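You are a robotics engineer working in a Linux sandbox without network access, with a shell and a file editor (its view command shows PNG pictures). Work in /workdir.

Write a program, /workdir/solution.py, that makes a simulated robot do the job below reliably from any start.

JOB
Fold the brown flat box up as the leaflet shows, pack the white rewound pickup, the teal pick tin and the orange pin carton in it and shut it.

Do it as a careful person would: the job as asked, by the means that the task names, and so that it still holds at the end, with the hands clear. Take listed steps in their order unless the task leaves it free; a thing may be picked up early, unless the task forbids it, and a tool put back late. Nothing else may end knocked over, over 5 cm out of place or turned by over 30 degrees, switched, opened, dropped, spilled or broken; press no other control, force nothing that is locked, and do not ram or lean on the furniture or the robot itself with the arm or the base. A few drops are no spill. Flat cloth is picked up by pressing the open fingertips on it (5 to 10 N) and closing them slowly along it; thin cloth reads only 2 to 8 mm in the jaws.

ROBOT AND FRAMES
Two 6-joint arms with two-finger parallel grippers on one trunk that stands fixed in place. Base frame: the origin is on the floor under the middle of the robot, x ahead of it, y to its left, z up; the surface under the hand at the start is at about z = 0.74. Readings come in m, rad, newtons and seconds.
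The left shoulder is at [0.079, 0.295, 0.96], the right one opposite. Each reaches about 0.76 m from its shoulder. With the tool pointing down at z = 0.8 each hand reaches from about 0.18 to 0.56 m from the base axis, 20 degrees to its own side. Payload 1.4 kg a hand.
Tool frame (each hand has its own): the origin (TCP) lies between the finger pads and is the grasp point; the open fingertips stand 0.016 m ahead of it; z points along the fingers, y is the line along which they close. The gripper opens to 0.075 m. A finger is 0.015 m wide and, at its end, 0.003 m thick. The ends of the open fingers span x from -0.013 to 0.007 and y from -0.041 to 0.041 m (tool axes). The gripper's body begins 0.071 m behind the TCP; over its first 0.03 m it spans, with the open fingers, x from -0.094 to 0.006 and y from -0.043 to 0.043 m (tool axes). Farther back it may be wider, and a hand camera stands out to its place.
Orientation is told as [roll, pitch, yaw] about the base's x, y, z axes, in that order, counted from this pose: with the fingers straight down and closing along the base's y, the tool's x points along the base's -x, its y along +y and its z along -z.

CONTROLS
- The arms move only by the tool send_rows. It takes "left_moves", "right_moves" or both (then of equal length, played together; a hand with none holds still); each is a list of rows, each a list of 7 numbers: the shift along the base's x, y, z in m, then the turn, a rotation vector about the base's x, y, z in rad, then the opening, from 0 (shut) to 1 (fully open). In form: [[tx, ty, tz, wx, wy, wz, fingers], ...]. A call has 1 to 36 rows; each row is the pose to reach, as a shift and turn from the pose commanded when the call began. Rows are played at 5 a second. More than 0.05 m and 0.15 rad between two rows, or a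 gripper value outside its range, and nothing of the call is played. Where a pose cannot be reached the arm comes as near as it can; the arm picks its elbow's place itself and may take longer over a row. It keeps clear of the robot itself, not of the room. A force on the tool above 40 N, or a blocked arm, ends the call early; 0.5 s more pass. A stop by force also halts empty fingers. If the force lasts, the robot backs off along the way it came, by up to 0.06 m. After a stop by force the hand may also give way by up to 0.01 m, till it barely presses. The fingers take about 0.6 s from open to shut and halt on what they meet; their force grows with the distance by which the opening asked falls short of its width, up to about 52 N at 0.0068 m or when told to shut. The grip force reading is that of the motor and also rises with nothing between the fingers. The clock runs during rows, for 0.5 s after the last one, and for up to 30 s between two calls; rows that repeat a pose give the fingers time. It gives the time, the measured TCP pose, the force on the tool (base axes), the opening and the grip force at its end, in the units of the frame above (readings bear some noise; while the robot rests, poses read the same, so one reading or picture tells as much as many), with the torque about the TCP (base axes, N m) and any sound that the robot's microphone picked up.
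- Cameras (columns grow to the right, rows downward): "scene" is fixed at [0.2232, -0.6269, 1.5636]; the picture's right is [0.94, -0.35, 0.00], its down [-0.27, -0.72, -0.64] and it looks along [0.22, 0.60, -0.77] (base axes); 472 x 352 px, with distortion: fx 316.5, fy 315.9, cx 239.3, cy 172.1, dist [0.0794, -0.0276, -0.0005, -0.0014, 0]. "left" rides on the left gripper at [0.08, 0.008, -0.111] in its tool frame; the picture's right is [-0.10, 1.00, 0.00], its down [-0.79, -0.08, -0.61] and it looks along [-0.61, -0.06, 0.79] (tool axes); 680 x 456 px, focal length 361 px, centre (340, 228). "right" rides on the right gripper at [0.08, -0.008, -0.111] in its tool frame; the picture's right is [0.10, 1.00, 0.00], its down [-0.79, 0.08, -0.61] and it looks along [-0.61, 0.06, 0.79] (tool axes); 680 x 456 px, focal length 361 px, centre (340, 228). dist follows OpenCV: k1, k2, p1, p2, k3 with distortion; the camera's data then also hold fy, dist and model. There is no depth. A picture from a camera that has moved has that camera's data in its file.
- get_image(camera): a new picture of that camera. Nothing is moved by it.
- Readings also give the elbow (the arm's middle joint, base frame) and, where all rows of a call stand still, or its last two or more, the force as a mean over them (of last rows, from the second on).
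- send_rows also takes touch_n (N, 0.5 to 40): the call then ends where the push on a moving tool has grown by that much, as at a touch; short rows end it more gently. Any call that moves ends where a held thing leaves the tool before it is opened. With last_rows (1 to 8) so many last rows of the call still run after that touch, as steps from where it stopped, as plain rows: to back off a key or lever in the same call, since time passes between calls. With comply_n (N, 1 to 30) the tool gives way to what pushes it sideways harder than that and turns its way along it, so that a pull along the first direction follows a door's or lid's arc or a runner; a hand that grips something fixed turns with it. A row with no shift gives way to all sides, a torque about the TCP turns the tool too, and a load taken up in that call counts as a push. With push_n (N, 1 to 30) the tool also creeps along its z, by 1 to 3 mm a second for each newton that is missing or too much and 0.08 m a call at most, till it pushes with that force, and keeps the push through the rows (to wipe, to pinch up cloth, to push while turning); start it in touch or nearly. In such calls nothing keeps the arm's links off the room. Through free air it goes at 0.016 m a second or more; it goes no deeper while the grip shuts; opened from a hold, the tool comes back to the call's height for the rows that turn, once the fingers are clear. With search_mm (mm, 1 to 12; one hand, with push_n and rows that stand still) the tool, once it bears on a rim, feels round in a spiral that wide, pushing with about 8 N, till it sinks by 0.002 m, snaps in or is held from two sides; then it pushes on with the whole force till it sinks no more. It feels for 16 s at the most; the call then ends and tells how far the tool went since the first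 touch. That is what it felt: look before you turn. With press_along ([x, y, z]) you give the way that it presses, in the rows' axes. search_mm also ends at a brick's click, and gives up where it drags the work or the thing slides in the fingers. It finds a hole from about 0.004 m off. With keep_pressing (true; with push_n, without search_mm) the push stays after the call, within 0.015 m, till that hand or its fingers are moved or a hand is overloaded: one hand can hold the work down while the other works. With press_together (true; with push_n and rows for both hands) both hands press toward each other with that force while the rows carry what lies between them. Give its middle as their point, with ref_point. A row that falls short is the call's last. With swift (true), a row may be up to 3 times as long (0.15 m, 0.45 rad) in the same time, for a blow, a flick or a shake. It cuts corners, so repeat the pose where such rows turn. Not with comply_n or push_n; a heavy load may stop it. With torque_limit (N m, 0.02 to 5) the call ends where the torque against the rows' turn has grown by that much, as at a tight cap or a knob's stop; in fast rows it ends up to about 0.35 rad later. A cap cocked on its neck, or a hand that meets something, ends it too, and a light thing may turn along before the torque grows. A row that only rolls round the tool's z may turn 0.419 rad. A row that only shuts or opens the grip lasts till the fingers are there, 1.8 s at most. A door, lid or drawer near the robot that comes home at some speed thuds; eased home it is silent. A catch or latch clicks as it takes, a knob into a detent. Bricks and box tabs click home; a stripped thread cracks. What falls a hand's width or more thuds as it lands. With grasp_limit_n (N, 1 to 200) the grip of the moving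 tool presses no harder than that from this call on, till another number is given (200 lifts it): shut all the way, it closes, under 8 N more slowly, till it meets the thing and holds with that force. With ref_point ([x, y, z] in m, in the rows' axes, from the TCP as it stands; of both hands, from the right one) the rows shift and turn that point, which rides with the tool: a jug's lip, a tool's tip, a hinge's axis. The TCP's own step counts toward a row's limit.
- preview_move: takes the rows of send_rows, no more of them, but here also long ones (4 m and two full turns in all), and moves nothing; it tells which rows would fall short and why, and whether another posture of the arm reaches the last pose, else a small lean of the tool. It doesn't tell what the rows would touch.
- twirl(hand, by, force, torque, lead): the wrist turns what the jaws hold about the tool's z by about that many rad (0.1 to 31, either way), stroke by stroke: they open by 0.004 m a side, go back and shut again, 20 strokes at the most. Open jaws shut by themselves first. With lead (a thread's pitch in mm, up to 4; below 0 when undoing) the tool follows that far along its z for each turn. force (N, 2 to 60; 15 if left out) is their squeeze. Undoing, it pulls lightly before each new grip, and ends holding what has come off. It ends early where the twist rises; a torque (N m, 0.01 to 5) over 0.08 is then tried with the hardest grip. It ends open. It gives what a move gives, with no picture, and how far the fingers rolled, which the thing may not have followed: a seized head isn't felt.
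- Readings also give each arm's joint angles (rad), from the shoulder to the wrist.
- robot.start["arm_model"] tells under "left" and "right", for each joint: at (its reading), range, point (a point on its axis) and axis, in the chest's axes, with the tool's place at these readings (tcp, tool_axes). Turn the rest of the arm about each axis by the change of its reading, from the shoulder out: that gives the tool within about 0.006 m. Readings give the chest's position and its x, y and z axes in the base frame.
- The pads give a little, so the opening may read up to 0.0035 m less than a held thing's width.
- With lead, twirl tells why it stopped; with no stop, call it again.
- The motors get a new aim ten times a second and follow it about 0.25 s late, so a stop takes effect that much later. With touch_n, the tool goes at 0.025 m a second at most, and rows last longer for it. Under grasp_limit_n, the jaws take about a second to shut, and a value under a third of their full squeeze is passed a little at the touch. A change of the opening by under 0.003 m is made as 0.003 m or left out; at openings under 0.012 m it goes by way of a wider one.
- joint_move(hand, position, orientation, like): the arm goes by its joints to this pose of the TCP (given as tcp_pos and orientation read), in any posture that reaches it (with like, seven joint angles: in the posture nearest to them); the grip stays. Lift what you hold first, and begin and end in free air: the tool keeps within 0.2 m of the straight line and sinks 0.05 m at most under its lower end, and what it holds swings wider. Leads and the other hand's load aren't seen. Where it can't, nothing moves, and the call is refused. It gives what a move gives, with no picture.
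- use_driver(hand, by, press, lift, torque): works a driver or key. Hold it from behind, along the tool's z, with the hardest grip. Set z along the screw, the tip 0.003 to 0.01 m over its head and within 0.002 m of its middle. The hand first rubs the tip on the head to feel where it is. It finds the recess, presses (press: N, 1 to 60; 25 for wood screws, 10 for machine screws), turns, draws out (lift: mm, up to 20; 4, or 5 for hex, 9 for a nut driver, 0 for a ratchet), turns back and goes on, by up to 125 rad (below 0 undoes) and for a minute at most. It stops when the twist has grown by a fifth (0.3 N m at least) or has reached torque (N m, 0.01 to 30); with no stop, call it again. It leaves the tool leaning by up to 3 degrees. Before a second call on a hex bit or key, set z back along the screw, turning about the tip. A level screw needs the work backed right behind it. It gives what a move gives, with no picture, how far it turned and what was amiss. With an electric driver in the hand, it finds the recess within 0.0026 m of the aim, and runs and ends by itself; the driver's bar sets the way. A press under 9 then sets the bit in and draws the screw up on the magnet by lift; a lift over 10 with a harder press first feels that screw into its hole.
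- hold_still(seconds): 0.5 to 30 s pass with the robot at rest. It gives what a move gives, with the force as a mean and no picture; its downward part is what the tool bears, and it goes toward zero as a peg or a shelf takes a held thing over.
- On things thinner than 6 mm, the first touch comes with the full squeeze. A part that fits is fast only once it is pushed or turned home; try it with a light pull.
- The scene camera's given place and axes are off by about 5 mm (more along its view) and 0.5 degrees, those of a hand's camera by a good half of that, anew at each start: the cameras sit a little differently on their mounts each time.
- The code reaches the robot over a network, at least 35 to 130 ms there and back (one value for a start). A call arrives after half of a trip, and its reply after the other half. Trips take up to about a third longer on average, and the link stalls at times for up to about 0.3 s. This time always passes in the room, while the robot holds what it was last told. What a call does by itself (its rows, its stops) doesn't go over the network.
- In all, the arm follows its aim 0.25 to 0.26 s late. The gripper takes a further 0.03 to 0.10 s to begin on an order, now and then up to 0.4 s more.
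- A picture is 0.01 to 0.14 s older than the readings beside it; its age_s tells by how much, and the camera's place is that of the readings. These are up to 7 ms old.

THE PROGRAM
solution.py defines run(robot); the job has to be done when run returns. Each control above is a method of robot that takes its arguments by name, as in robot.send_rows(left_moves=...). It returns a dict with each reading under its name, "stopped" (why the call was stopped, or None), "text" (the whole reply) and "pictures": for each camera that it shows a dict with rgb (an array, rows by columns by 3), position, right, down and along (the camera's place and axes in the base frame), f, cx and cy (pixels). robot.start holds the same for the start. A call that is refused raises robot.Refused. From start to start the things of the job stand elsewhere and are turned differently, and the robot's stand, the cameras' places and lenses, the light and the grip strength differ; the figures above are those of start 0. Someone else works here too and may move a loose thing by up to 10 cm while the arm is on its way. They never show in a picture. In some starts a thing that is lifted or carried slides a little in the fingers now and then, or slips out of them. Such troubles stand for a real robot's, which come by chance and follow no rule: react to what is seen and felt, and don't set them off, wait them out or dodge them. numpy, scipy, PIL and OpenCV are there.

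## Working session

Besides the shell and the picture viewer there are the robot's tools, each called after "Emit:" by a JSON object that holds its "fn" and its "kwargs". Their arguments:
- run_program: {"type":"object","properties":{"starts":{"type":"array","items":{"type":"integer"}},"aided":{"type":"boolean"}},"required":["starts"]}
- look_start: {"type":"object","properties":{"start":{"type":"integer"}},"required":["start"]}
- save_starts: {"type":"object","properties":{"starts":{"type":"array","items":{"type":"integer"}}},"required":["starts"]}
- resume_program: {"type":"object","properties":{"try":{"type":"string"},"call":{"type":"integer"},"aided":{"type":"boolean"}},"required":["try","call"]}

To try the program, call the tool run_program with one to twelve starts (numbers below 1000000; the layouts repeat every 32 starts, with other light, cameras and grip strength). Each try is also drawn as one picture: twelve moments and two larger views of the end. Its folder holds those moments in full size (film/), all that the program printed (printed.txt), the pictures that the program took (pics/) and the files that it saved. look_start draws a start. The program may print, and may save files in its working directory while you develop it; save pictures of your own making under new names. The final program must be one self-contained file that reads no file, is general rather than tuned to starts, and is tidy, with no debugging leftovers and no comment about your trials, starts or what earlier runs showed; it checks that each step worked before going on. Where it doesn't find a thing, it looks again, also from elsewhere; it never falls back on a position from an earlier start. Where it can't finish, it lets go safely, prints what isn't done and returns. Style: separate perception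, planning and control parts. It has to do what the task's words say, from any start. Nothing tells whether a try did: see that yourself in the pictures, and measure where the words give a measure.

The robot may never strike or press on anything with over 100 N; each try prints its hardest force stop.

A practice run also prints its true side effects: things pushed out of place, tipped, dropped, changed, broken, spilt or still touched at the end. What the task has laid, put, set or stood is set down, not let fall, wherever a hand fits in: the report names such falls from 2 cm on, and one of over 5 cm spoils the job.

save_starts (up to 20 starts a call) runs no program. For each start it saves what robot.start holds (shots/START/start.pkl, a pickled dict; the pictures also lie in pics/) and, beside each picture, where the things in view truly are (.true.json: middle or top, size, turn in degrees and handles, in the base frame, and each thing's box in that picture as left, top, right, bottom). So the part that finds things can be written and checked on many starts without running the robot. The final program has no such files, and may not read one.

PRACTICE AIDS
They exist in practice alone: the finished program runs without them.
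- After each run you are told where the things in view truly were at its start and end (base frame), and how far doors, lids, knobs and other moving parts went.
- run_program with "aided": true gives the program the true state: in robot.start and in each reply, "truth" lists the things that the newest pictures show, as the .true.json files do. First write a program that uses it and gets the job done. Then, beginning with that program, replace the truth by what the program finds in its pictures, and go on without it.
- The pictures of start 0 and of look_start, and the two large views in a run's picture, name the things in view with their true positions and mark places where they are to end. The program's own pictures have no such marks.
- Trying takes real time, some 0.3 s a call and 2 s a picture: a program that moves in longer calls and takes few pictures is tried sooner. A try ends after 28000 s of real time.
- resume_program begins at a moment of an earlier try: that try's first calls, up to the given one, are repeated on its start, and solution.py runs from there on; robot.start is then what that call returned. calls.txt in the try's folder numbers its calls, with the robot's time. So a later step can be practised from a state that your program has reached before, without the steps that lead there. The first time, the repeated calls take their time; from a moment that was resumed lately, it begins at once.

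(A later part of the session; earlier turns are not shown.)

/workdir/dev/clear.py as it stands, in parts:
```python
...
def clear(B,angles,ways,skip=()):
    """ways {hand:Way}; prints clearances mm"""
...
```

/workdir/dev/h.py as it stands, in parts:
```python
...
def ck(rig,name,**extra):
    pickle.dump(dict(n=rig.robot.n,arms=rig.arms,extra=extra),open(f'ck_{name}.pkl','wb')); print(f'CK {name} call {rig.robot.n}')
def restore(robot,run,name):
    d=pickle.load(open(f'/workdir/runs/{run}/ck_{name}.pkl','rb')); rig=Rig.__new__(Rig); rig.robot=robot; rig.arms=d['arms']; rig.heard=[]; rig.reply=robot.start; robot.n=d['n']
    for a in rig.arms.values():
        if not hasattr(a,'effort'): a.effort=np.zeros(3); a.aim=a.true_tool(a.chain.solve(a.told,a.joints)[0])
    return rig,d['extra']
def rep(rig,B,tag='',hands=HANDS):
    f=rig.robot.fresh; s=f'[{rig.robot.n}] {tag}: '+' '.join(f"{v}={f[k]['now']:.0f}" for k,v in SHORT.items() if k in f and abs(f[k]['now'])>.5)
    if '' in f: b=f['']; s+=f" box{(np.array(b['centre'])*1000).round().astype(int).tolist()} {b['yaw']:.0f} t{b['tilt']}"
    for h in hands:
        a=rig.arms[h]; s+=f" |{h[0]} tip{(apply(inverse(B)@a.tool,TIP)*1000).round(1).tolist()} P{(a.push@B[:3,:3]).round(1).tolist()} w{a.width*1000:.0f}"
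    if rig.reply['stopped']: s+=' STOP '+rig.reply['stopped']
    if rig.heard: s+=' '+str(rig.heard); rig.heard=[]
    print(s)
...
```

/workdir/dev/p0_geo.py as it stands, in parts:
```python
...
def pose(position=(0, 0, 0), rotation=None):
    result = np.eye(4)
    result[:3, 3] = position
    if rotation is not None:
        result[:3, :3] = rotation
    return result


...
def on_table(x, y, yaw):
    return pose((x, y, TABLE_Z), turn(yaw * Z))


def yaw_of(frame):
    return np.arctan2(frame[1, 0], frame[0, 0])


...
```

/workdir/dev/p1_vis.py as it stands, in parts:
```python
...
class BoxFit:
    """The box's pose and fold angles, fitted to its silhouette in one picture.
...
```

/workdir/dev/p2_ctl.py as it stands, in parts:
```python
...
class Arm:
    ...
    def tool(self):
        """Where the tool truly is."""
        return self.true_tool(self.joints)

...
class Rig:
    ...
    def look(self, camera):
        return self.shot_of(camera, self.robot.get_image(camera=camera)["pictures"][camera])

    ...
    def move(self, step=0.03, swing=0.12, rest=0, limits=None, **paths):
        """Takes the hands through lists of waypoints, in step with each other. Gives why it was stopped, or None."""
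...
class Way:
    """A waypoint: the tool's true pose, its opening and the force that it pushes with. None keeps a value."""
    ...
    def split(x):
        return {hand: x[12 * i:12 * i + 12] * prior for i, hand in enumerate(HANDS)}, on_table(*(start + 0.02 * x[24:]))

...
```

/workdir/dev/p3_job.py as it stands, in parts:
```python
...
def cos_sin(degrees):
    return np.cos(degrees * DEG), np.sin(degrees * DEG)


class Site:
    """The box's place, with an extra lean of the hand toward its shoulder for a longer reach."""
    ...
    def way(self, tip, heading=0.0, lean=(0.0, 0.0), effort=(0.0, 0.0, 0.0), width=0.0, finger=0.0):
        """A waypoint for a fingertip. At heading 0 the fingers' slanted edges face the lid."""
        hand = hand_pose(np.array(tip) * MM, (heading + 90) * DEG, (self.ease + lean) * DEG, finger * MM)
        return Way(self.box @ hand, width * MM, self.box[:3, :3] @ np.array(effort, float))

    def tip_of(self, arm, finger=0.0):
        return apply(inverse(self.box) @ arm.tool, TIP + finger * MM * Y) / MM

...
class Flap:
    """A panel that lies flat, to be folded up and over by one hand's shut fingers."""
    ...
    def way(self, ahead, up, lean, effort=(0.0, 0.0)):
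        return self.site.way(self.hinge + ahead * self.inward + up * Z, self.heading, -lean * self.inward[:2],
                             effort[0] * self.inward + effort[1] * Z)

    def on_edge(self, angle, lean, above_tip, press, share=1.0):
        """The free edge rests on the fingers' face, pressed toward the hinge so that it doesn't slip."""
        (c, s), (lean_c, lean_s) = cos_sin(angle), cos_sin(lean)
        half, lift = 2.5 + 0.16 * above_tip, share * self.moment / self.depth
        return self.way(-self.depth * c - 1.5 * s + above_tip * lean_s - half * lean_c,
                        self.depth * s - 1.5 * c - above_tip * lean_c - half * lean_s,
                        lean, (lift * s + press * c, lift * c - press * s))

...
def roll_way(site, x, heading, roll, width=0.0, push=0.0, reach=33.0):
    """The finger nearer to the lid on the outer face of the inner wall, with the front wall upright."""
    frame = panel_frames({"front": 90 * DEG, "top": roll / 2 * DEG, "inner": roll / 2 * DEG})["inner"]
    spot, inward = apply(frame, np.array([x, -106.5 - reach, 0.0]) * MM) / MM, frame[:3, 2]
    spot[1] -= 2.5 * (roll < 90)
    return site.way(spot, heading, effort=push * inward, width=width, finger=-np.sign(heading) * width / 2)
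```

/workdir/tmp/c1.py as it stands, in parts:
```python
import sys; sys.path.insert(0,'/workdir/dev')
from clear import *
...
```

Emit:
{"fn": "resume_program", "kwargs": {"try": "029_start23", "call": 71, "aided": true}}

```text
start 23: the program ran to its end; ended at 223 s after 6 calls; force stops 0; side effects: flat box is still touched; picture: runs/030_start23/film.png
truly, at the start (base frame, m): brown flat box middle [0.388, -0.02, 0.741], turned -92.0 degrees; white rewound pickup middle [0.276, 0.185, 0.749], turned 19.0 degrees; brown flat box inside top [0.39, -0.02, 0.743], turned -92.0 degrees; teal pick tin middle [0.32, -0.238, 0.748], turned 25.0 degrees; orange pin carton middle [0.537, -0.254, 0.748], turned -43.0 degrees; brown flat box left front ear middle [0.311, 0.1, 0.741], turned to -0.0 degrees (shut 90.0, open 0.0); brown flat box inner wall middle [0.261, -0.016, 0.741], turned to -0.0 degrees (shut 90.0, open 0.0); brown flat box wall top middle [0.285, -0.017, 0.741], turned to -0.0 degrees (shut 90.0, open 0.0); brown flat box front wall middle [0.31, -0.018, 0.741], turned to -0.0 degrees (shut 90.0, open 0.0); brown flat box left side middle [0.392, 0.098, 0.741], turned to 0.0 degrees (shut 90.0, open 0.0); brown flat box right front ear middle [0.304, -0.136, 0.741], turned to -0.0 degrees (shut 90.0, open 0.0); brown flat box right side middle [0.384, -0.138, 0.741], turned to 0.0 degrees (shut 90.0, open 0.0); brown flat box left back ear middle [0.469, 0.095, 0.741], turned to 0.0 degrees (shut 90.0, open 0.0); brown flat box back wall middle [0.466, -0.023, 0.741], turned to -0.0 degrees (shut 90.0, open 0.0); brown flat box right back ear middle [0.462, -0.14, 0.741], turned to 0.0 degrees (shut 90.0, open 0.0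); small valve middle [0.358, -0.379, 0.778], turned -90.0 degrees
truly, at the end (base frame, m): brown flat box middle [0.388, -0.02, 0.741], turned -92.0 degrees; white rewound pickup middle [0.276, 0.185, 0.749], turned 19.0 degrees; brown flat box inside top [0.39, -0.02, 0.743], turned -92.0 degrees; orange pin carton middle [0.537, -0.254, 0.748], turned -43.0 degrees; brown flat box left back ear middle [0.447, 0.056, 0.768], turned to 82.8 degrees (shut 90.0, open 0.0); brown flat box left side middle [0.391, 0.081, 0.763], turned to 77.3 degrees (shut 90.0, open 0.0); brown flat box left front ear middle [0.335, 0.056, 0.768], turned to 84.4 degrees (shut 90.0, open 0.0); brown flat box back wall middle [0.466, -0.022, 0.741], turned to 0.2 degrees (shut 90.0, open 0.0); brown flat box right front ear middle [0.33, -0.092, 0.767], turned to 83.2 degrees (shut 90.0, open 0.0); brown flat box front wall middle [0.31, -0.018, 0.742], turned to 1.0 degrees (shut 90.0, open 0.0); brown flat box wall top middle [0.285, -0.017, 0.742], turned to -0.6 degrees (shut 90.0, open 0.0); brown flat box inner wall middle [0.261, -0.016, 0.742], turned to -0.5 degrees (shut 90.0, open 0.0); brown flat box right side middle [0.385, -0.12, 0.763], turned to 80.1 degrees (shut 90.0, open 0.0); brown flat box right back ear middle [0.443, -0.098, 0.767], turned to 80.6 degrees (shut 90.0, open 0.0); brown flat box lid middle [0.539, -0.024, 0.742], turned to 0.1 degrees (shut 90.0, open 0.0); brown flat box left lid wing middle [0.545, 0.083, 0.742], turned to 0.4 degrees (shut 90.0, open 0.0)
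truly, parts that move: brown flat box left front ear turns from 90 (shut) to 0 (open) degrees: -0 at the start, -6.7 to 145.9 on the way, 84.4 at the end; brown flat box inner wall turns from 90 (shut) to 0 (open) degrees: -0 at the start, -0.5 to 10.7 on the way, -0.5 at the end; brown flat box wall top turns from 90 (shut) to 0 (open) degrees: -0 at the start, -0.6 to 11.7 on the way, -0.6 at the end; brown flat box front wall turns from 90 (shut) to 0 (open) degrees: -0 at the start, -0 to 9.5 on the way, 1 at the end; brown flat box left side turns from 90 (shut) to 0 (open) degrees: 0 at the start, 0 to 91.5 on the way, 77.3 at the end; brown flat box right front ear turns from 90 (shut) to 0 (open) degrees: -0 at the start, -9.6 to 144.1 on the way, 83.2 at the end; brown flat box right side turns from 90 (shut) to 0 (open) degrees: 0 at the start, 0 to 92.2 on the way, 80.1 at the end; brown flat box left back ear turns from 90 (shut) to 0 (open) degrees: 0 at the start, -6.7 to 143.9 on the way, 82.8 at the end
[74] mat: LS=77 lfe=84 rfe=83 lbe=83 rbe=81 box[388, -20, 741] -92 t0 |r tip[26.0, -158.2, 0.2] P[-1.1, 0.3, -7.7] w0
[75] push: LS=77 lfe=84 rfe=83 lbe=83 rbe=81 box[388, -20, 741] -92 t0 |r tip[25.8, -146.1, 1.3] P[-1.8, 13.6, -9.7] w0
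[76] arc20: LS=77 lfe=84 rfe=83 lbe=83 rbe=81 FW=10 top=12 IW=11 box[388, -20, 741] -92 t0 |r tip[25.6, -139.3, 33.2] P[-1.9, 11.6, -4.9] w0
[77] arc48: LS=77 RS=80 lfe=84 rfe=83 lbe=83 rbe=81 FW=1 top=-1 box[388, -20, 741] -92 t0 |r tip[16.5, -85.8, 71.6] P[0.5, -0.4, 1.8] w0
```

```bash
cd /workdir
cat > solution.py <<'E'
import sys; sys.path.insert(0,'/workdir/dev')
from h import *
from p3_job import *
@main
def run(robot):
    rig,e=restore(robot,'029_start23','ears'); B=e['B']; S=Site(B)
    def ang(n): return robot.truth[n]['now']
    h,o='right','left'; A=rig.arms[h]
    def r(t): rep(rig,B,t,[h])
    def hold(z,f=0,lat=0): return S.way((-25,5,z),-30,(-25,0),(lat,0,-f))
    def E(x,y,z,f=(0,0,0)): return S.way((x,y,z),0,(10,0),f)
    y0=-138; press=11
    rig.move(right=[S.way((120,0,100)),E(101,y0,100),E(101,y0,12)],left=[hold(90),hold(90),hold(12)]); rig.look(h)
    rig.move(right=[E(101,y0,-3,(0,0,-4))],left=[hold(2,30)],step=.01); z=S.tip_of(A)[2]; r('mat')
    rig.move(right=[E(101,y0,z,(0,0,-2)),E(94,y0,z,(-2,0,-2)),E(90,y0,z,(-press,0,-4))],left=[hold(2,30),hold(2,30),hold(2,30,8)],step=.004); r('push')
    x,y,z=S.tip_of(A); R=-56.6-y
    def arc(a):
        c,n=cos_sin(a); ft=330/R*min(1,a/15); rr=R-1.5*min(1,a/20)
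        return E(x,-56.6-rr*c,z+rr*n,(-press,ft*n,ft*c))
    for a0,a1 in ((0,20),(25,40),(45,60),(65,75)):
        rig.move(right=[arc(a) for a in range(a0,a1+1,5)],step=.01); r(f'arc{a1}')
        if ang('front wall')<a1/3: return
    w=arc(75); rig.move(right=[Way(pose(B[:3,0]*.015)@w.pose)]); r('off')
    ck(rig,'f72',B=B)
E
```

```text
(no output)
```

Emit:
{"fn": "resume_program", "kwargs": {"try": "029_start23", "call": 71, "aided": true}}

```text
start 23: the program ran to its end; ended at 221 s after 5 calls; force stops 2, the hardest at 45 N; side effects: flat box is still touched; picture: runs/031_start23/film.png
truly, at the start (base frame, m): brown flat box middle [0.388, -0.02, 0.741], turned -92.0 degrees; white rewound pickup middle [0.276, 0.185, 0.749], turned 19.0 degrees; brown flat box inside top [0.39, -0.02, 0.743], turned -92.0 degrees; teal pick tin middle [0.32, -0.238, 0.748], turned 25.0 degrees; orange pin carton middle [0.537, -0.254, 0.748], turned -43.0 degrees; brown flat box left front ear middle [0.311, 0.1, 0.741], turned to -0.0 degrees (shut 90.0, open 0.0); brown flat box inner wall middle [0.261, -0.016, 0.741], turned to -0.0 degrees (shut 90.0, open 0.0); brown flat box wall top middle [0.285, -0.017, 0.741], turned to -0.0 degrees (shut 90.0, open 0.0); brown flat box front wall middle [0.31, -0.018, 0.741], turned to -0.0 degrees (shut 90.0, open 0.0); brown flat box left side middle [0.392, 0.098, 0.741], turned to 0.0 degrees (shut 90.0, open 0.0); brown flat box right front ear middle [0.304, -0.136, 0.741], turned to -0.0 degrees (shut 90.0, open 0.0); brown flat box right side middle [0.384, -0.138, 0.741], turned to 0.0 degrees (shut 90.0, open 0.0); brown flat box left back ear middle [0.469, 0.095, 0.741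], turned to 0.0 degrees (shut 90.0, open 0.0); brown flat box back wall middle [0.466, -0.023, 0.741], turned to -0.0 degrees (shut 90.0, open 0.0); brown flat box right back ear middle [0.462, -0.14, 0.741], turned to 0.0 degrees (shut 90.0, open 0.0); small valve middle [0.358, -0.379, 0.778], turned -90.0 degrees
truly, at the end (base frame, m): brown flat box middle [0.386, -0.022, 0.741], turned -92.0 degrees; white rewound pickup middle [0.276, 0.185, 0.749], turned 19.0 degrees; brown flat box inside top [0.388, -0.022, 0.743], turned -92.0 degrees; teal pick tin middle [0.32, -0.238, 0.748], turned 25.0 degrees; orange pin carton middle [0.537, -0.254, 0.748], turned -43.0 degrees; brown flat box right front ear middle [0.328, -0.094, 0.767], turned to 83.2 degrees (shut 90.0, open 0.0); brown flat box left side middle [0.39, 0.079, 0.763], turned to 77.3 degrees (shut 90.0, open 0.0); brown flat box left back ear middle [0.445, 0.054, 0.768], turned to 82.8 degrees (shut 90.0, open 0.0); brown flat box left front ear middle [0.333, 0.055, 0.768], turned to 84.3 degrees (shut 90.0, open 0.0); brown flat box back wall middle [0.465, -0.025, 0.741], turned to 0.0 degrees (shut 90.0, open 0.0); brown flat box wall top middle [0.283, -0.019, 0.741], turned to 0.0 degrees (shut 90.0, open 0.0); brown flat box inner wall middle [0.259, -0.018, 0.742], turned to 0.0 degrees (shut 90.0, open 0.0); brown flat box front wall middle [0.308, -0.019, 0.741], turned to -0.0 degrees (shut 90.0, open 0.0); brown flat box right back ear middle [0.441, -0.1, 0.767], turned to 80.5 degrees (shut 90.0, open 0.0); brown flat box right side middle [0.383, -0.122, 0.763], turned to 80.1 degrees (shut 90.0, open 0.0); brown flat box lid middle [0.538, -0.027, 0.742], turned to -0.0 degrees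 (shut 90.0, open 0.0)
truly, parts that move: brown flat box left front ear turns from 90 (shut) to 0 (open) degrees: -0 at the start, -0 to 84.4 on the way, 84.3 at the end; brown flat box inner wall turns from 90 (shut) to 0 (open) degrees: -0 at the start, -0 to -0 on the way, 0 at the end; brown flat box wall top turns from 90 (shut) to 0 (open) degrees: -0 at the start, -0 to -0 on the way, 0 at the end; brown flat box front wall turns from 90 (shut) to 0 (open) degrees: -0 at the start, -0 to 0.1 on the way, -0 at the end; brown flat box left side turns from 90 (shut) to 0 (open) degrees: 0 at the start, 0 to 77.3 on the way, 77.3 at the end; brown flat box right front ear turns from 90 (shut) to 0 (open) degrees: -0 at the start, -0 to 83.3 on the way, 83.2 at the end; brown flat box right side turns from 90 (shut) to 0 (open) degrees: 0 at the start, 0 to 80.1 on the way, 80.1 at the end; brown flat box left back ear turns from 90 (shut) to 0 (open) degrees: 0 at the start, 0 to 82.8 on the way, 82.8 at the end
[74] mat: LS=77 RS=80 lfe=84 rfe=83 lbe=83 rbe=80 box[387, -21, 741] -92 t0 |r tip[103.4, -139.0, -0.6] P[0.0, 0.0, 0.0] w0 STOP stopped in row 8 (left hand): the force on the tool passed its limit at 40 N (the readings are from after the stop); the commanded pose is now the measured one
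[75] push: LS=77 RS=80 lfe=84 rfe=83 lbe=83 rbe=80 box[387, -22, 741] -92 t0 |r tip[103.2, -139.2, -0.5] P[0.0, 0.0, 0.0] w0 STOP stopped in row 9 (left hand): the force on the tool passed its limit at 45 N (the readings are from after the stop); the commanded pose is now the measured one
[76] arc20: LS=77 RS=80 lfe=84 rfe=83 lbe=83 rbe=80 box[386, -22, 741] -92 t0 |r tip[63.2, -118.3, 40.5] P[1.4, 0.2, 3.1] w0
```

```bash
cd /workdir; sed -i 's/hold(2,30/hold(2,22/g; s/press=11/press=10/' solution.py; sed -i "s/def r(t): rep(rig,B,t,\[h\])/def r(t): rep(rig,B,t,[h]); print('   holderF',rig.arms[o].force)/" solution.py
```

```text
(no output)
```

Emit:
{"fn": "resume_program", "kwargs": {"try": "029_start23", "call": 71, "aided": true}}

```text
start 23: the program ran to its end; ended at 219 s after 5 calls; force stops 0; side effects: flat box is still touched; picture: runs/032_start23/film.png
truly, at the start (base frame, m): brown flat box middle [0.388, -0.02, 0.741], turned -92.0 degrees; white rewound pickup middle [0.276, 0.185, 0.749], turned 19.0 degrees; brown flat box inside top [0.39, -0.02, 0.743], turned -92.0 degrees; teal pick tin middle [0.32, -0.238, 0.748], turned 25.0 degrees; orange pin carton middle [0.537, -0.254, 0.748], turned -43.0 degrees; brown flat box left front ear middle [0.311, 0.1, 0.741], turned to -0.0 degrees (shut 90.0, open 0.0); brown flat box inner wall middle [0.261, -0.016, 0.741], turned to -0.0 degrees (shut 90.0, open 0.0); brown flat box wall top middle [0.285, -0.017, 0.741], turned to -0.0 degrees (shut 90.0, open 0.0); brown flat box front wall middle [0.31, -0.018, 0.741], turned to -0.0 degrees (shut 90.0, open 0.0); brown flat box left side middle [0.392, 0.098, 0.741], turned to 0.0 degrees (shut 90.0, open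 0.0); brown flat box right front ear middle [0.304, -0.136, 0.741], turned to -0.0 degrees (shut 90.0, open 0.0); brown flat box right side middle [0.384, -0.138, 0.741], turned to 0.0 degrees (shut 90.0, open 0.0); brown flat box left back ear middle [0.469, 0.095, 0.741], turned to 0.0 degrees (shut 90.0, open 0.0); brown flat box back wall middle [0.466, -0.023, 0.741], turned to -0.0 degrees (shut 90.0, open 0.0); brown flat box right back ear middle [0.462, -0.14, 0.741], turned to 0.0 degrees (shut 90.0, open 0.0); small valve middle [0.358, -0.379, 0.778], turned -90.0 degrees
truly, at the end (base frame, m): brown flat box middle [0.388, -0.02, 0.741], turned -92.0 degrees; white rewound pickup middle [0.276, 0.185, 0.749], turned 19.0 degrees; brown flat box inside top [0.39, -0.02, 0.743], turned -92.0 degrees; teal pick tin middle [0.32, -0.238, 0.748], turned 25.0 degrees; orange pin carton middle [0.537, -0.254, 0.748], turned -43.0 degrees; brown flat box left back ear middle [0.447, 0.056, 0.768], turned to 82.8 degrees (shut 90.0, open 0.0); brown flat box left side middle [0.391, 0.081, 0.763], turned to 77.3 degrees (shut 90.0, open 0.0); brown flat box wall top middle [0.285, -0.017, 0.742], turned to 0.0 degrees (shut 90.0, open 0.0); brown flat box inner wall middle [0.26, -0.016, 0.742], turned to 0.0 degrees (shut 90.0, open 0.0); brown flat box left front ear middle [0.334, 0.056, 0.768], turned to 84.4 degrees (shut 90.0, open 0.0); brown flat box front wall middle [0.31, -0.018, 0.742], turned to 0.1 degrees (shut 90.0, open 0.0); brown flat box right front ear middle [0.329, -0.092, 0.767], turned to 83.3 degrees (shut 90.0, open 0.0); brown flat box back wall middle [0.466, -0.023, 0.741], turned to 0.2 degrees (shut 90.0, open 0.0); brown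 flat box right back ear middle [0.443, -0.098, 0.767], turned to 80.6 degrees (shut 90.0, open 0.0); brown flat box right side middle [0.385, -0.12, 0.763], turned to 80.1 degrees (shut 90.0, open 0.0); brown flat box lid middle [0.539, -0.025, 0.742], turned to 0.1 degrees (shut 90.0, open 0.0)
truly, parts that move: brown flat box left front ear turns from 90 (shut) to 0 (open) degrees: -0 at the start, -0 to 84.4 on the way, 84.4 at the end; brown flat box inner wall turns from 90 (shut) to 0 (open) degrees: -0 at the start, -0 to -0 on the way, 0 at the end; brown flat box wall top turns from 90 (shut) to 0 (open) degrees: -0 at the start, -0 to -0 on the way, 0 at the end; brown flat box front wall turns from 90 (shut) to 0 (open) degrees: -0 at the start, -0 to 0.1 on the way, 0.1 at the end; brown flat box left side turns from 90 (shut) to 0 (open) degrees: 0 at the start, 0 to 77.3 on the way, 77.3 at the end; brown flat box right front ear turns from 90 (shut) to 0 (open) degrees: -0 at the start, -0 to 83.3 on the way, 83.3 at the end; brown flat box right side turns from 90 (shut) to 0 (open) degrees: 0 at the start, 0 to 80.1 on the way, 80.1 at the end; brown flat box left back ear turns from 90 (shut) to 0 (open) degrees: 0 at the start, 0 to 82.8 on the way, 82.8 at the end
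[74] mat: LS=77 RS=80 lfe=84 rfe=83 lbe=83 rbe=81 box[388, -20, 741] -92 t0 |r tip[103.5, -138.1, -0.9] P[-2.0, -0.9, -9.2] w0
   holderF [ 0.5  1.9 27.6]
[75] push: LS=77 RS=80 lfe=84 rfe=83 lbe=83 rbe=81 box[388, -20, 741] -92 t0 |r tip[59.8, -127.3, 10.4] P[-3.7, -1.0, -7.4] w0
   holderF [ 1.3  9.2 30.5]
[76] arc20: LS=77 RS=80 lfe=84 rfe=83 lbe=83 rbe=81 box[388, -20, 741] -92 t0 |r tip[18.3, -107.4, 52.3] P[-1.7, -0.2, -3.1] w0
   holderF [ 2.3  9.9 30.7]
```

```bash
cd /workdir; python3 - <<'E'
s=open('solution.py').read()
s=s.replace("0,(10,0),f)","0,(3,0),f)").replace("E(101,y0,z,(0,0,-2)),E(94,y0,z,(-2,0,-2)),E(90,y0,z,(-press,0,-4))","E(101,y0,z,(0,0,-4)),E(94,y0,z,(-3,0,-5)),E(90,y0,z,(-press,0,-7))").replace("; print('   holderF',rig.arms[o].force)","")
open('solution.py','w').write(s)
E
```

```text
(no output)
```

Emit:
{"fn": "resume_program", "kwargs": {"try": "029_start23", "call": 71, "aided": true}}

```text
start 23: the program ran to its end; ended at 219 s after 5 calls; force stops 0; side effects: flat box is still touched; picture: runs/033_start23/film.png
truly, at the start (base frame, m): brown flat box middle [0.388, -0.02, 0.741], turned -92.0 degrees; white rewound pickup middle [0.276, 0.185, 0.749], turned 19.0 degrees; brown flat box inside top [0.39, -0.02, 0.743], turned -92.0 degrees; teal pick tin middle [0.32, -0.238, 0.748], turned 25.0 degrees; orange pin carton middle [0.537, -0.254, 0.748], turned -43.0 degrees; brown flat box left front ear middle [0.311, 0.1, 0.741], turned to -0.0 degrees (shut 90.0, open 0.0); brown flat box inner wall middle [0.261, -0.016, 0.741], turned to -0.0 degrees (shut 90.0, open 0.0); brown flat box wall top middle [0.285, -0.017, 0.741], turned to -0.0 degrees (shut 90.0, open 0.0); brown flat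 box front wall middle [0.31, -0.018, 0.741], turned to -0.0 degrees (shut 90.0, open 0.0); brown flat box left side middle [0.392, 0.098, 0.741], turned to 0.0 degrees (shut 90.0, open 0.0); brown flat box right front ear middle [0.304, -0.136, 0.741], turned to -0.0 degrees (shut 90.0, open 0.0); brown flat box right side middle [0.384, -0.138, 0.741], turned to 0.0 degrees (shut 90.0, open 0.0); brown flat box left back ear middle [0.469, 0.095, 0.741], turned to 0.0 degrees (shut 90.0, open 0.0); brown flat box back wall middle [0.466, -0.023, 0.741], turned to -0.0 degrees (shut 90.0, open 0.0); brown flat box right back ear middle [0.462, -0.14, 0.741], turned to 0.0 degrees (shut 90.0, open 0.0); small valve middle [0.358, -0.379, 0.778], turned -90.0 degrees
truly, at the end (base frame, m): brown flat box middle [0.387, -0.02, 0.741], turned -93.0 degrees; white rewound pickup middle [0.276, 0.185, 0.749], turned 19.0 degrees; brown flat box inside top [0.389, -0.02, 0.743], turned -93.0 degrees; teal pick tin middle [0.32, -0.238, 0.748], turned 25.0 degrees; orange pin carton middle [0.537, -0.254, 0.748], turned -43.0 degrees; brown flat box left back ear middle [0.447, 0.055, 0.768], turned to 82.8 degrees (shut 90.0, open 0.0); brown flat box left side middle [0.392, 0.081, 0.763], turned to 77.3 degrees (shut 90.0, open 0.0); brown flat box right front ear middle [0.328, -0.091, 0.767], turned to 83.2 degrees (shut 90.0, open 0.0); brown flat box left front ear middle [0.335, 0.057, 0.768], turned to 84.4 degrees (shut 90.0, open 0.0); brown flat box inner wall middle [0.26, -0.014, 0.742], turned to 1.1 degrees (shut 90.0, open 0.0); brown flat box wall top middle [0.284, -0.015, 0.742], turned to 1.1 degrees (shut 90.0, open 0.0); brown flat box back wall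 middle [0.465, -0.024, 0.741], turned to 0.2 degrees (shut 90.0, open 0.0); brown flat box front wall middle [0.309, -0.017, 0.741], turned to -0.0 degrees (shut 90.0, open 0.0); brown flat box right back ear middle [0.441, -0.099, 0.767], turned to 80.6 degrees (shut 90.0, open 0.0); brown flat box right side middle [0.383, -0.12, 0.763], turned to 80.1 degrees (shut 90.0, open 0.0); brown flat box lid middle [0.538, -0.027, 0.742], turned to 0.0 degrees (shut 90.0, open 0.0)
truly, parts that move: brown flat box left front ear turns from 90 (shut) to 0 (open) degrees: -0 at the start, -0 to 84.4 on the way, 84.4 at the end; brown flat box inner wall turns from 90 (shut) to 0 (open) degrees: -0 at the start, -0 to 1.1 on the way, 1.1 at the end; brown flat box wall top turns from 90 (shut) to 0 (open) degrees: -0 at the start, -0.1 to 1.1 on the way, 1.1 at the end; brown flat box front wall turns from 90 (shut) to 0 (open) degrees: -0 at the start, -0 to 0.1 on the way, -0 at the end; brown flat box left side turns from 90 (shut) to 0 (open) degrees: 0 at the start, 0 to 77.3 on the way, 77.3 at the end; brown flat box right front ear turns from 90 (shut) to 0 (open) degrees: -0 at the start, -0 to 83.3 on the way, 83.2 at the end; brown flat box right side turns from 90 (shut) to 0 (open) degrees: 0 at the start, 0 to 80.1 on the way, 80.1 at the end; brown flat box left back ear turns from 90 (shut) to 0 (open) degrees: 0 at the start, 0 to 82.8 on the way, 82.8 at the end
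[74] mat: LS=77 RS=80 lfe=84 rfe=83 lbe=83 rbe=81 box[388, -20, 741] -92 t0 |r tip[103.1, -138.4, -1.6] P[-1.0, -0.5, -7.1] w0
[75] push: LS=77 RS=80 lfe=84 rfe=83 lbe=83 rbe=81 box[388, -20, 741] -92 t0 |r tip[89.3, -137.7, -0.5] P[-10.5, -0.3, -10.8] w0
[76] arc20: LS=77 RS=80 lfe=84 rfe=83 lbe=83 rbe=81 top=1 IW=1 box[387, -20, 741] -93 t0 |r tip[53.2, -119.8, 35.8] P[-1.0, 0.4, -0.3] w0
```

```bash
cd /workdir; python3 - <<'E'
s=open('solution.py').read()
s=s[:s.index("    for a0,a1 in ((0,20)")]+'''    rig.look(h)
    rig.move(right=[E(x,y,z,(-press,0,-3))],rest=2); r('unload3'); rig.look(h)
    for a in (0,2,4,7,10):
        rig.move(right=[arc(a)],step=.01,rest=1); r(f'arc{a}'); rig.look(h)
'''
s=s.replace("r('mat')","r('mat'); rig.look(h)")
open('solution.py','w').write(s)
E
cat > dev/zoom.py <<'E'
import cv2,sys,numpy as np
# zoom.py out cols files : crop round fingertips
ims=[]
for f in sys.argv[3:]:
    im=cv2.imread(f)[::-1,::-1][225:305,280:400]; im=cv2.resize(im,None,fx=3,fy=3,interpolation=cv2.INTER_CUBIC); cv2.putText(im,f.split('/')[-1][:-4],(3,14),0,0.5,(0,255,255),1); ims.append(im)
c=int(sys.argv[2])
while len(ims)%c: ims.append(ims[0]*0)
cv2.imwrite(sys.argv[1],np.vstack([np.hstack(ims[i:i+c]) for i in range(0,len(ims),c)]))
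E
```

```text
(no output)
```

Emit:
{"fn": "resume_program", "kwargs": {"try": "029_start23", "call": 71, "aided": true}}

```text
start 23: the program ran to its end; ended at 224 s after 18 calls; force stops 0; side effects: flat box is still touched; picture: runs/034_start23/film.png
truly, at the start (base frame, m): brown flat box middle [0.388, -0.02, 0.741], turned -92.0 degrees; white rewound pickup middle [0.276, 0.185, 0.749], turned 19.0 degrees; brown flat box inside top [0.39, -0.02, 0.743], turned -92.0 degrees; teal pick tin middle [0.32, -0.238, 0.748], turned 25.0 degrees; orange pin carton middle [0.537, -0.254, 0.748], turned -43.0 degrees; brown flat box left front ear middle [0.311, 0.1, 0.741], turned to -0.0 degrees (shut 90.0, open 0.0); brown flat box inner wall middle [0.261, -0.016, 0.741], turned to -0.0 degrees (shut 90.0, open 0.0); brown flat box wall top middle [0.285, -0.017, 0.741], turned to -0.0 degrees (shut 90.0, open 0.0); brown flat box front wall middle [0.31, -0.018, 0.741], turned to -0.0 degrees (shut 90.0, open 0.0); brown flat box left side middle [0.392, 0.098, 0.741], turned to 0.0 degrees (shut 90.0, open 0.0); brown flat box right front ear middle [0.304, -0.136, 0.741], turned to -0.0 degrees (shut 90.0, open 0.0); brown flat box right side middle [0.384, -0.138, 0.741], turned to 0.0 degrees (shut 90.0, open 0.0); brown flat box left back ear middle [0.469, 0.095, 0.741], turned to 0.0 degrees (shut 90.0, open 0.0); brown flat box back wall middle [0.466, -0.023, 0.741], turned to -0.0 degrees (shut 90.0, open 0.0); brown flat box right back ear middle [0.462, -0.14, 0.741], turned to 0.0 degrees (shut 90.0, open 0.0); small valve middle [0.358, -0.379, 0.778], turned -90.0 degrees
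truly, at the end (base frame, m): brown flat box middle [0.387, -0.02, 0.741], turned -93.0 degrees; white rewound pickup middle [0.276, 0.185, 0.749], turned 19.0 degrees; brown flat box inside top [0.389, -0.02, 0.743], turned -93.0 degrees; teal pick tin middle [0.32, -0.238, 0.748], turned 25.0 degrees; orange pin carton middle [0.537, -0.254, 0.748], turned -43.0 degrees; brown flat box left back ear middle [0.447, 0.055, 0.768], turned to 82.8 degrees (shut 90.0, open 0.0); brown flat box left side middle [0.392, 0.081, 0.763], turned to 77.3 degrees (shut 90.0, open 0.0); brown flat box right front ear middle [0.327, -0.091, 0.767], turned to 83.2 degrees (shut 90.0, open 0.0); brown flat box inner wall middle [0.259, -0.013, 0.743], turned to 1.2 degrees (shut 90.0, open 0.0); brown flat box wall top middle [0.284, -0.015, 0.742], turned to 1.2 degrees (shut 90.0, open 0.0); brown flat box left front ear middle [0.335, 0.058, 0.768], turned to 84.4 degrees (shut 90.0, open 0.0); brown flat box back wall middle [0.465, -0.024, 0.741], turned to 0.2 degrees (shut 90.0, open 0.0); brown flat box front wall middle [0.309, -0.016, 0.741], turned to -0.0 degrees (shut 90.0, open 0.0); brown flat box right back ear middle [0.44, -0.099, 0.767], turned to 80.5 degrees (shut 90.0, open 0.0); brown flat box right side middle [0.382, -0.12, 0.763], turned to 80.1 degrees (shut 90.0, open 0.0); brown flat box lid middle [0.538, -0.028, 0.742], turned to -0.0 degrees (shut 90.0, open 0.0)
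truly, parts that move: brown flat box left front ear turns from 90 (shut) to 0 (open) degrees: -0 at the start, -0 to 84.4 on the way, 84.4 at the end; brown flat box inner wall turns from 90 (shut) to 0 (open) degrees: -0 at the start, -0.2 to 1.2 on the way, 1.2 at the end; brown flat box wall top turns from 90 (shut) to 0 (open) degrees: -0 at the start, -0 to 1.2 on the way, 1.2 at the end; brown flat box front wall turns from 90 (shut) to 0 (open) degrees: -0 at the start, -0 to 9.3 on the way, -0 at the end; brown flat box left side turns from 90 (shut) to 0 (open) degrees: 0 at the start, 0 to 77.3 on the way, 77.3 at the end; brown flat box right front ear turns from 90 (shut) to 0 (open) degrees: -0 at the start, -0 to 83.3 on the way, 83.2 at the end; brown flat box right side turns from 90 (shut) to 0 (open) degrees: 0 at the start, 0 to 80.1 on the way, 80.1 at the end; brown flat box left back ear turns from 90 (shut) to 0 (open) degrees: 0 at the start, 0 to 82.8 on the way, 82.8 at the end
[74] mat: LS=77 RS=80 lfe=84 rfe=83 lbe=83 rbe=81 box[388, -20, 741] -92 t0 |r tip[103.2, -138.3, -1.7] P[-0.9, -0.5, -6.2] w0
[76] push: LS=77 RS=80 lfe=84 rfe=83 lbe=83 rbe=81 box[388, -20, 741] -92 t0 |r tip[88.9, -138.2, -0.4] P[-10.5, -0.3, -10.7] w0
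[78] unload3: LS=77 RS=80 lfe=84 rfe=83 lbe=83 rbe=81 FW=1 box[388, -20, 741] -92 t0 |r tip[88.4, -138.5, 1.0] P[-10.9, -0.4, -7.3] w0
[80] arc0: LS=77 RS=80 lfe=84 rfe=83 lbe=83 rbe=81 FW=1 box[387, -20, 741] -92 t0 |r tip[88.0, -138.8, 1.7] P[-10.6, -0.3, -4.6] w0
[82] arc2: LS=77 RS=80 lfe=84 rfe=83 lbe=83 rbe=81 FW=3 box[387, -20, 741] -93 t0 |r tip[87.5, -138.8, 4.1] P[-10.5, -0.0, -3.5] w0
[84] arc4: LS=77 RS=80 lfe=84 rfe=83 lbe=83 rbe=81 FW=6 box[387, -20, 741] -93 t0 |r tip[87.3, -138.8, 7.9] P[-10.9, -0.2, -5.2] w0
[86] arc7: LS=77 RS=80 lfe=84 rfe=83 lbe=83 rbe=80 FW=9 top=1 box[387, -20, 741] -93 t0 |r tip[87.1, -138.6, 13.1] P[-11.5, -0.2, -6.6] w0
[88] arc10: LS=77 RS=80 lfe=84 rfe=83 lbe=83 rbe=80 top=1 IW=1 box[387, -20, 741] -93 t0 |r tip[53.8, -125.4, 22.7] P[-1.6, -0.3, -2.1] w0
```

```bash
cd /workdir; python3 dev/zoom.py tmp/a.png 3 runs/034_start23/pics/*right.png
```

```text
(no output)
```

View /workdir/tmp/a.png

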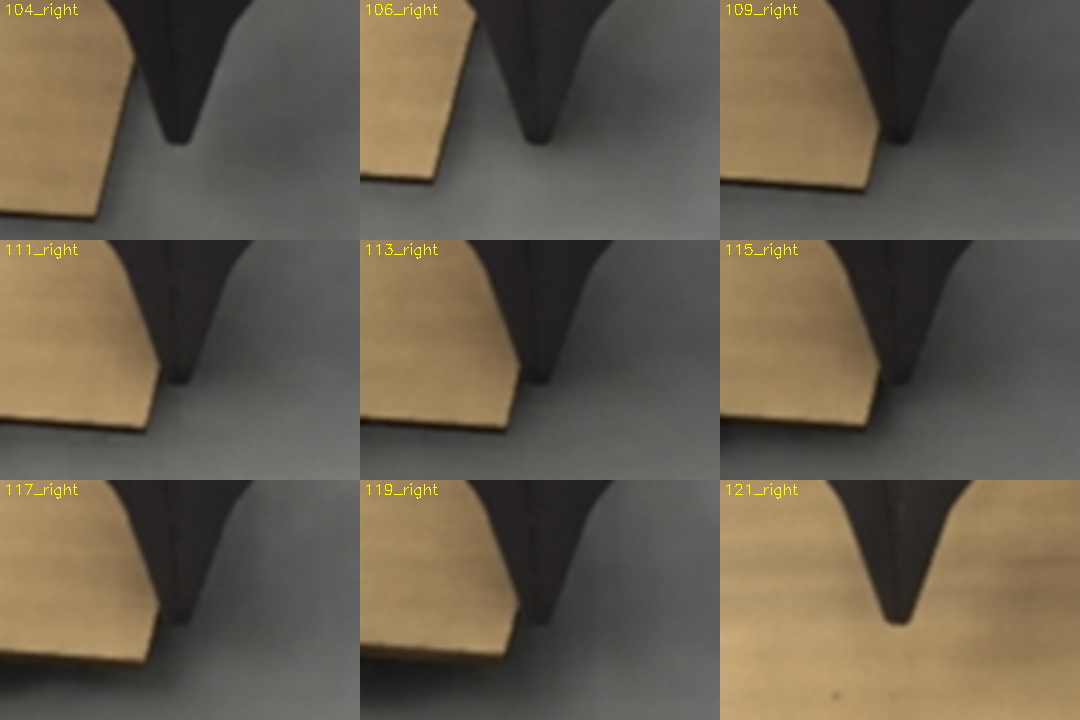

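```bash
cd /workdir; python3 - <<'E'
s=open('solution.py').read()
s=s[:s.index("    def E(")]+'''    def E(x,y,z,f=(0,0,0),lean=3): return S.way((x,y,z),-10,(lean,0),f)
    y0=-138; press=11
    rig.move(right=[S.way((120,0,100)),E(101,y0,100),E(101,y0,12)],left=[hold(90),hold(90),hold(12)])
    rig.move(right=[E(101,y0,-3,(0,0,-4))],left=[hold(2,22)],step=.01); z=S.tip_of(A)[2]; r('mat')
    rig.move(right=[E(101,y0,z,(0,0,-4)),E(94,y0,z,(-3,0,-5)),E(90,y0,z,(-press,0,-7))],left=[hold(2,22),hold(2,22),hold(2,22,7)],step=.004); r('push')
    x,y,z=S.tip_of(A); R=-56.6-y+5
    rig.move(right=[E(x,y,z,(-press,0,-4),14)],swing=.05); r('lean'); rig.look(h)
    def arc(a):
        c,n=cos_sin(a); ft=330/R*min(1,a/15); rr=R-1.5*min(1,a/20)
        return E(x,-56.6-rr*c+5,z+rr*n,(-press,ft*n,ft*c),14)
    for a0,a1 in ((0,10),(15,25),(30,40),(45,60),(65,75)):
        rig.move(right=[arc(a) for a in range(a0,a1+1,5)],step=.01); r(f'arc{a1}'); rig.look(h)
        if ang('front wall')<a1/3: return
    w=arc(75); rig.move(right=[Way(pose(B[:3,0]*.015)@w.pose)]); r('off')
    ck(rig,'f72',B=B)
'''
open('solution.py','w').write(s)
E
```

```text
(no output)
```

Emit:
{"fn": "resume_program", "kwargs": {"try": "029_start23", "call": 71, "aided": true}}

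```text
start 23: the program ran to its end; ended at 227 s after 16 calls; force stops 0; side effects: flat box is still touched; picture: runs/035_start23/film.png
truly, at the start (base frame, m): brown flat box middle [0.388, -0.02, 0.741], turned -92.0 degrees; white rewound pickup middle [0.276, 0.185, 0.749], turned 19.0 degrees; brown flat box inside top [0.39, -0.02, 0.743], turned -92.0 degrees; teal pick tin middle [0.32, -0.238, 0.748], turned 25.0 degrees; orange pin carton middle [0.537, -0.254, 0.748], turned -43.0 degrees; brown flat box left front ear middle [0.311, 0.1, 0.741], turned to -0.0 degrees (shut 90.0, open 0.0); brown flat box inner wall middle [0.261, -0.016, 0.741], turned to -0.0 degrees (shut 90.0, open 0.0); brown flat box wall top middle [0.285, -0.017, 0.741], turned to -0.0 degrees (shut 90.0, open 0.0); brown flat box front wall middle [0.31, -0.018, 0.741], turned to -0.0 degrees (shut 90.0, open 0.0); brown flat box left side middle [0.392, 0.098, 0.741], turned to 0.0 degrees (shut 90.0, open 0.0); brown flat box right front ear middle [0.304, -0.136, 0.741], turned to -0.0 degrees (shut 90.0, open 0.0); brown flat box right side middle [0.384, -0.138, 0.741], turned to 0.0 degrees (shut 90.0, open 0.0); brown flat box left back ear middle [0.469, 0.095, 0.741], turned to 0.0 degrees (shut 90.0, open 0.0); brown flat box back wall middle [0.466, -0.023, 0.741], turned to -0.0 degrees (shut 90.0, open 0.0); brown flat box right back ear middle [0.462, -0.14, 0.741], turned to 0.0 degrees (shut 90.0, open 0.0); small valve middle [0.358, -0.379, 0.778], turned -90.0 degrees
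truly, at the end (base frame, m): brown flat box middle [0.385, -0.019, 0.741], turned -94.0 degrees; white rewound pickup middle [0.276, 0.185, 0.749], turned 19.0 degrees; brown flat box inside top [0.387, -0.02, 0.743], turned -94.0 degrees; teal pick tin middle [0.32, -0.238, 0.748], turned 25.0 degrees; orange pin carton middle [0.537, -0.254, 0.748], turned -43.0 degrees; brown flat box left back ear middle [0.447, 0.054, 0.768], turned to 82.8 degrees (shut 90.0, open 0.0); brown flat box left side middle [0.392, 0.082, 0.763], turned to 77.3 degrees (shut 90.0, open 0.0); brown flat box left front ear middle [0.335, 0.059, 0.768], turned to 84.4 degrees (shut 90.0, open 0.0); brown flat box right front ear middle [0.324, -0.089, 0.767], turned to 83.3 degrees (shut 90.0, open 0.0); brown flat box back wall middle [0.463, -0.025, 0.741], turned to 0.2 degrees (shut 90.0, open 0.0); brown flat box front wall middle [0.311, -0.014, 0.755], turned to 37.0 degrees (shut 90.0, open 0.0); brown flat box right side middle [0.378, -0.12, 0.763], turned to 79.8 degrees (shut 90.0, open 0.0); brown flat box wall top middle [0.292, -0.013, 0.77], turned to 0.5 degrees (shut 90.0, open 0.0); brown flat box right back ear middle [0.437, -0.1, 0.767], turned to 80.5 degrees (shut 90.0, open 0.0); brown flat box inner wall middle [0.272, -0.011, 0.785], turned to 0.9 degrees (shut 90.0, open 0.0); brown flat box lid middle [0.536, -0.03, 0.742], turned to 0.0 degrees (shut 90.0, open 0.0)
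truly, parts that move: brown flat box left front ear turns from 90 (shut) to 0 (open) degrees: -0 at the start, -0 to 86.4 on the way, 84.4 at the end; brown flat box inner wall turns from 90 (shut) to 0 (open) degrees: -0 at the start, -0 to 4.4 on the way, 0.9 at the end; brown flat box wall top turns from 90 (shut) to 0 (open) degrees: -0 at the start, -0.1 to 6 on the way, 0.5 at the end; brown flat box front wall turns from 90 (shut) to 0 (open) degrees: -0 at the start, -0 to 78.9 on the way, 37 at the end; brown flat box left side turns from 90 (shut) to 0 (open) degrees: 0 at the start, 0 to 77.3 on the way, 77.3 at the end; brown flat box right front ear turns from 90 (shut) to 0 (open) degrees: -0 at the start, -0 to 86.9 on the way, 83.3 at the end; brown flat box right side turns from 90 (shut) to 0 (open) degrees: 0 at the start, 0 to 80.1 on the way, 79.8 at the end; brown flat box left back ear turns from 90 (shut) to 0 (open) degrees: 0 at the start, 0 to 82.8 on the way, 82.8 at the end
[73] mat: LS=77 RS=80 lfe=84 rfe=83 lbe=83 rbe=81 box[388, -20, 741] -92 t0 |r tip[104.1, -138.7, -1.5] P[-1.8, -0.6, -9.7] w0
[74] push: LS=77 RS=80 lfe=84 rfe=83 lbe=83 rbe=81 box[388, -20, 741] -92 t0 |r tip[88.5, -138.1, -0.4] P[-11.8, -0.3, -10.6] w0
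[75] lean: LS=77 RS=80 lfe=84 rfe=83 lbe=83 rbe=81 box[388, -20, 741] -92 t0 |r tip[88.9, -138.3, -0.1] P[-12.6, -0.1, -6.6] w0
[77] arc10: LS=77 RS=80 lfe=84 rfe=83 lbe=83 rbe=81 FW=10 top=3 IW=2 box[387, -20, 741] -93 t0 |r tip[86.0, -138.7, 17.2] P[-12.8, 0.7, -2.6] w0
[79] arc25: LS=77 RS=80 lfe=84 rfe=83 lbe=83 rbe=81 FW=23 top=6 IW=4 box[386, -20, 741] -93 t0 |r tip[85.4, -131.1, 38.6] P[-12.6, 1.9, -2.3] w0
[81] arc40: LS=77 RS=80 lfe=84 rfe=83 lbe=83 rbe=81 FW=39 top=6 IW=4 box[386, -20, 741] -94 t0 |r tip[85.2, -117.8, 57.9] P[-12.8, 2.3, -2.7] w0
[83] arc60: LS=77 RS=80 lfe=84 rfe=83 lbe=83 rbe=80 FW=64 top=6 IW=4 box[385, -19, 741] -94 t0 |r tip[85.6, -90.2, 77.9] P[-13.5, 1.9, -5.3] w0
[85] arc75: LS=77 RS=80 lfe=86 rfe=87 lbe=83 rbe=80 FW=79 top=6 IW=4 box[385, -19, 741] -94 t0 |r tip[86.3, -68.1, 85.1] P[-12.6, 2.1, -3.6] w0
[87] off: LS=77 RS=80 lfe=84 rfe=83 lbe=83 rbe=80 FW=37 IW=1 box[385, -19, 741] -94 t0 |r tip[102.5, -74.6, 81.2] P[1.4, 0.2, 3.0] w0
CK f72 call 87
```

```bash
cd /workdir
cat >> dev/h.py <<'E'
NAMES={'left side':'left side','right side':'right side','left front ear':'left front ear','right front ear':'right front ear','left back ear':'left back ear','right back ear':'right back ear','front':'front wall','top':'wall top','inner':'inner wall','back':'back wall','lid':'lid','flap':'lid flap','left wing':'left lid wing','right wing':'right lid wing'}
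def true_angles(robot): return {k:robot.truth[v]['now']*DEG for k,v in NAMES.items() if v in robot.truth}
def refit(rig,h,B,angles,loose,spread=(.02,.02,.04,.005,.005,.002)):
    s=rig.look(h); f=BoxFit(s,B,{k:v*DEG for k,v in angles.items()},np.array(spread),{k:v*DEG for k,v in loose.items()},spans=(20,14,9,6,4,3))
    t=rig.robot.truth['']; Bn=on_table(*f.box[:2,3],yaw_of(f.box))
    print(f'  fit n{f.count} s{f.share:.2f}',(f.box[:3,3]*1000).round(1),round(yaw_of(f.box)/DEG,1),'true',t['centre'],t['yaw'],{k:round(f.angles[k]/DEG) for k in loose})
    return Bn,f
E
cat > solution.py <<'E'
import sys; sys.path.insert(0,'/workdir/dev')
from h import *
from p3_job import *
@main
def run(robot):
    rig,e=restore(robot,'035_start23','f72'); B=e['B']; S=Site(B)
    def ang(n): return robot.truth[n]['now']
    h,o='right','left'; A=rig.arms[h]
    def r(t): rep(rig,B,t,[h])
    def hold(z,f=0,lat=0): return S.way((-40,16,z),-35,(-25,0),(0,-lat,-f))
    an={f'{h} {n}':v for h in HANDS for n,v in (('side',80),('front ear',84),('back ear',82))}; an['front']=40
    rig.move(right=[S.way((120,-100,90),30,(15,0)),S.way((40,-142,80),90,(15,0))],left=[S.way((-25,5,2),-30,(-25,0)),S.way((-25,5,10),-30,(-25,0)),hold(10)],rest=1)
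    B,f=refit(rig,h,B,an,{'front':10,'left side':5,'right side':5}); S=Site(B); S2=Site(B,(20,0)); a0=f.angles['front']/DEG
    F=Flap(S2,(28,-56.6),(0,1),91.1,330,90)
    rig.move(right=[F.on_edge(a0-10,0,14,0,0)],left=[hold(2,20)],step=.01); r('behind')
    rig.move(right=[F.on_edge(a,0,14,0,np.interp(a,[a0,70],[0,.8])) for a in np.linspace(a0-3,88,10)],left=[hold(2,20,3)],step=.01); r('up')
    for a1 in (30,60):
        rig.move(right=[roll_way(S2,28,90,a,push=8) for a in (a1-20,a1-10,a1)],step=.008); r(f'roll{a1}')
    def R(a,push,slack=3):
        y=S.tip_of(type('T',(),{'tool':roll_way(S2,28,90,a).pose}))[1]
        return roll_way(S2,28,90,a,max(0,y+58.1+slack),push)
    rig.move(right=[R(70,8,10)],left=[hold(2),hold(30),S.way((-120,40,100),-35,(-25,0))]); r('holder off')
    ck(rig,'r70',B=B)
    for a1,sl in ((100,5),(130,0),(160,-2)):
        rig.move(right=[Way(R(a,0,sl).pose,R(a,0,sl).width,(0,0,-8*np.sin(a*DEG))) for a in (a1-20,a1-10,a1)],step=.008); r(f'roll{a1}'); rig.look('right')
    w=S2.way((28,-53.2,13),90)
    rig.move(right=[w],rest=6,limits=dict(grasp_limit_n=30)); r('squeeze'); print(rig.reply['text'][-300:])
    rig.move(right=[S2.way((28,-53.2,13),90,width=30),S2.way((28,-53.2,90),90,width=30)]); r('off'); rig.look('right')
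    ck(rig,'front',B=B)
E
```

```text
(no output)
```

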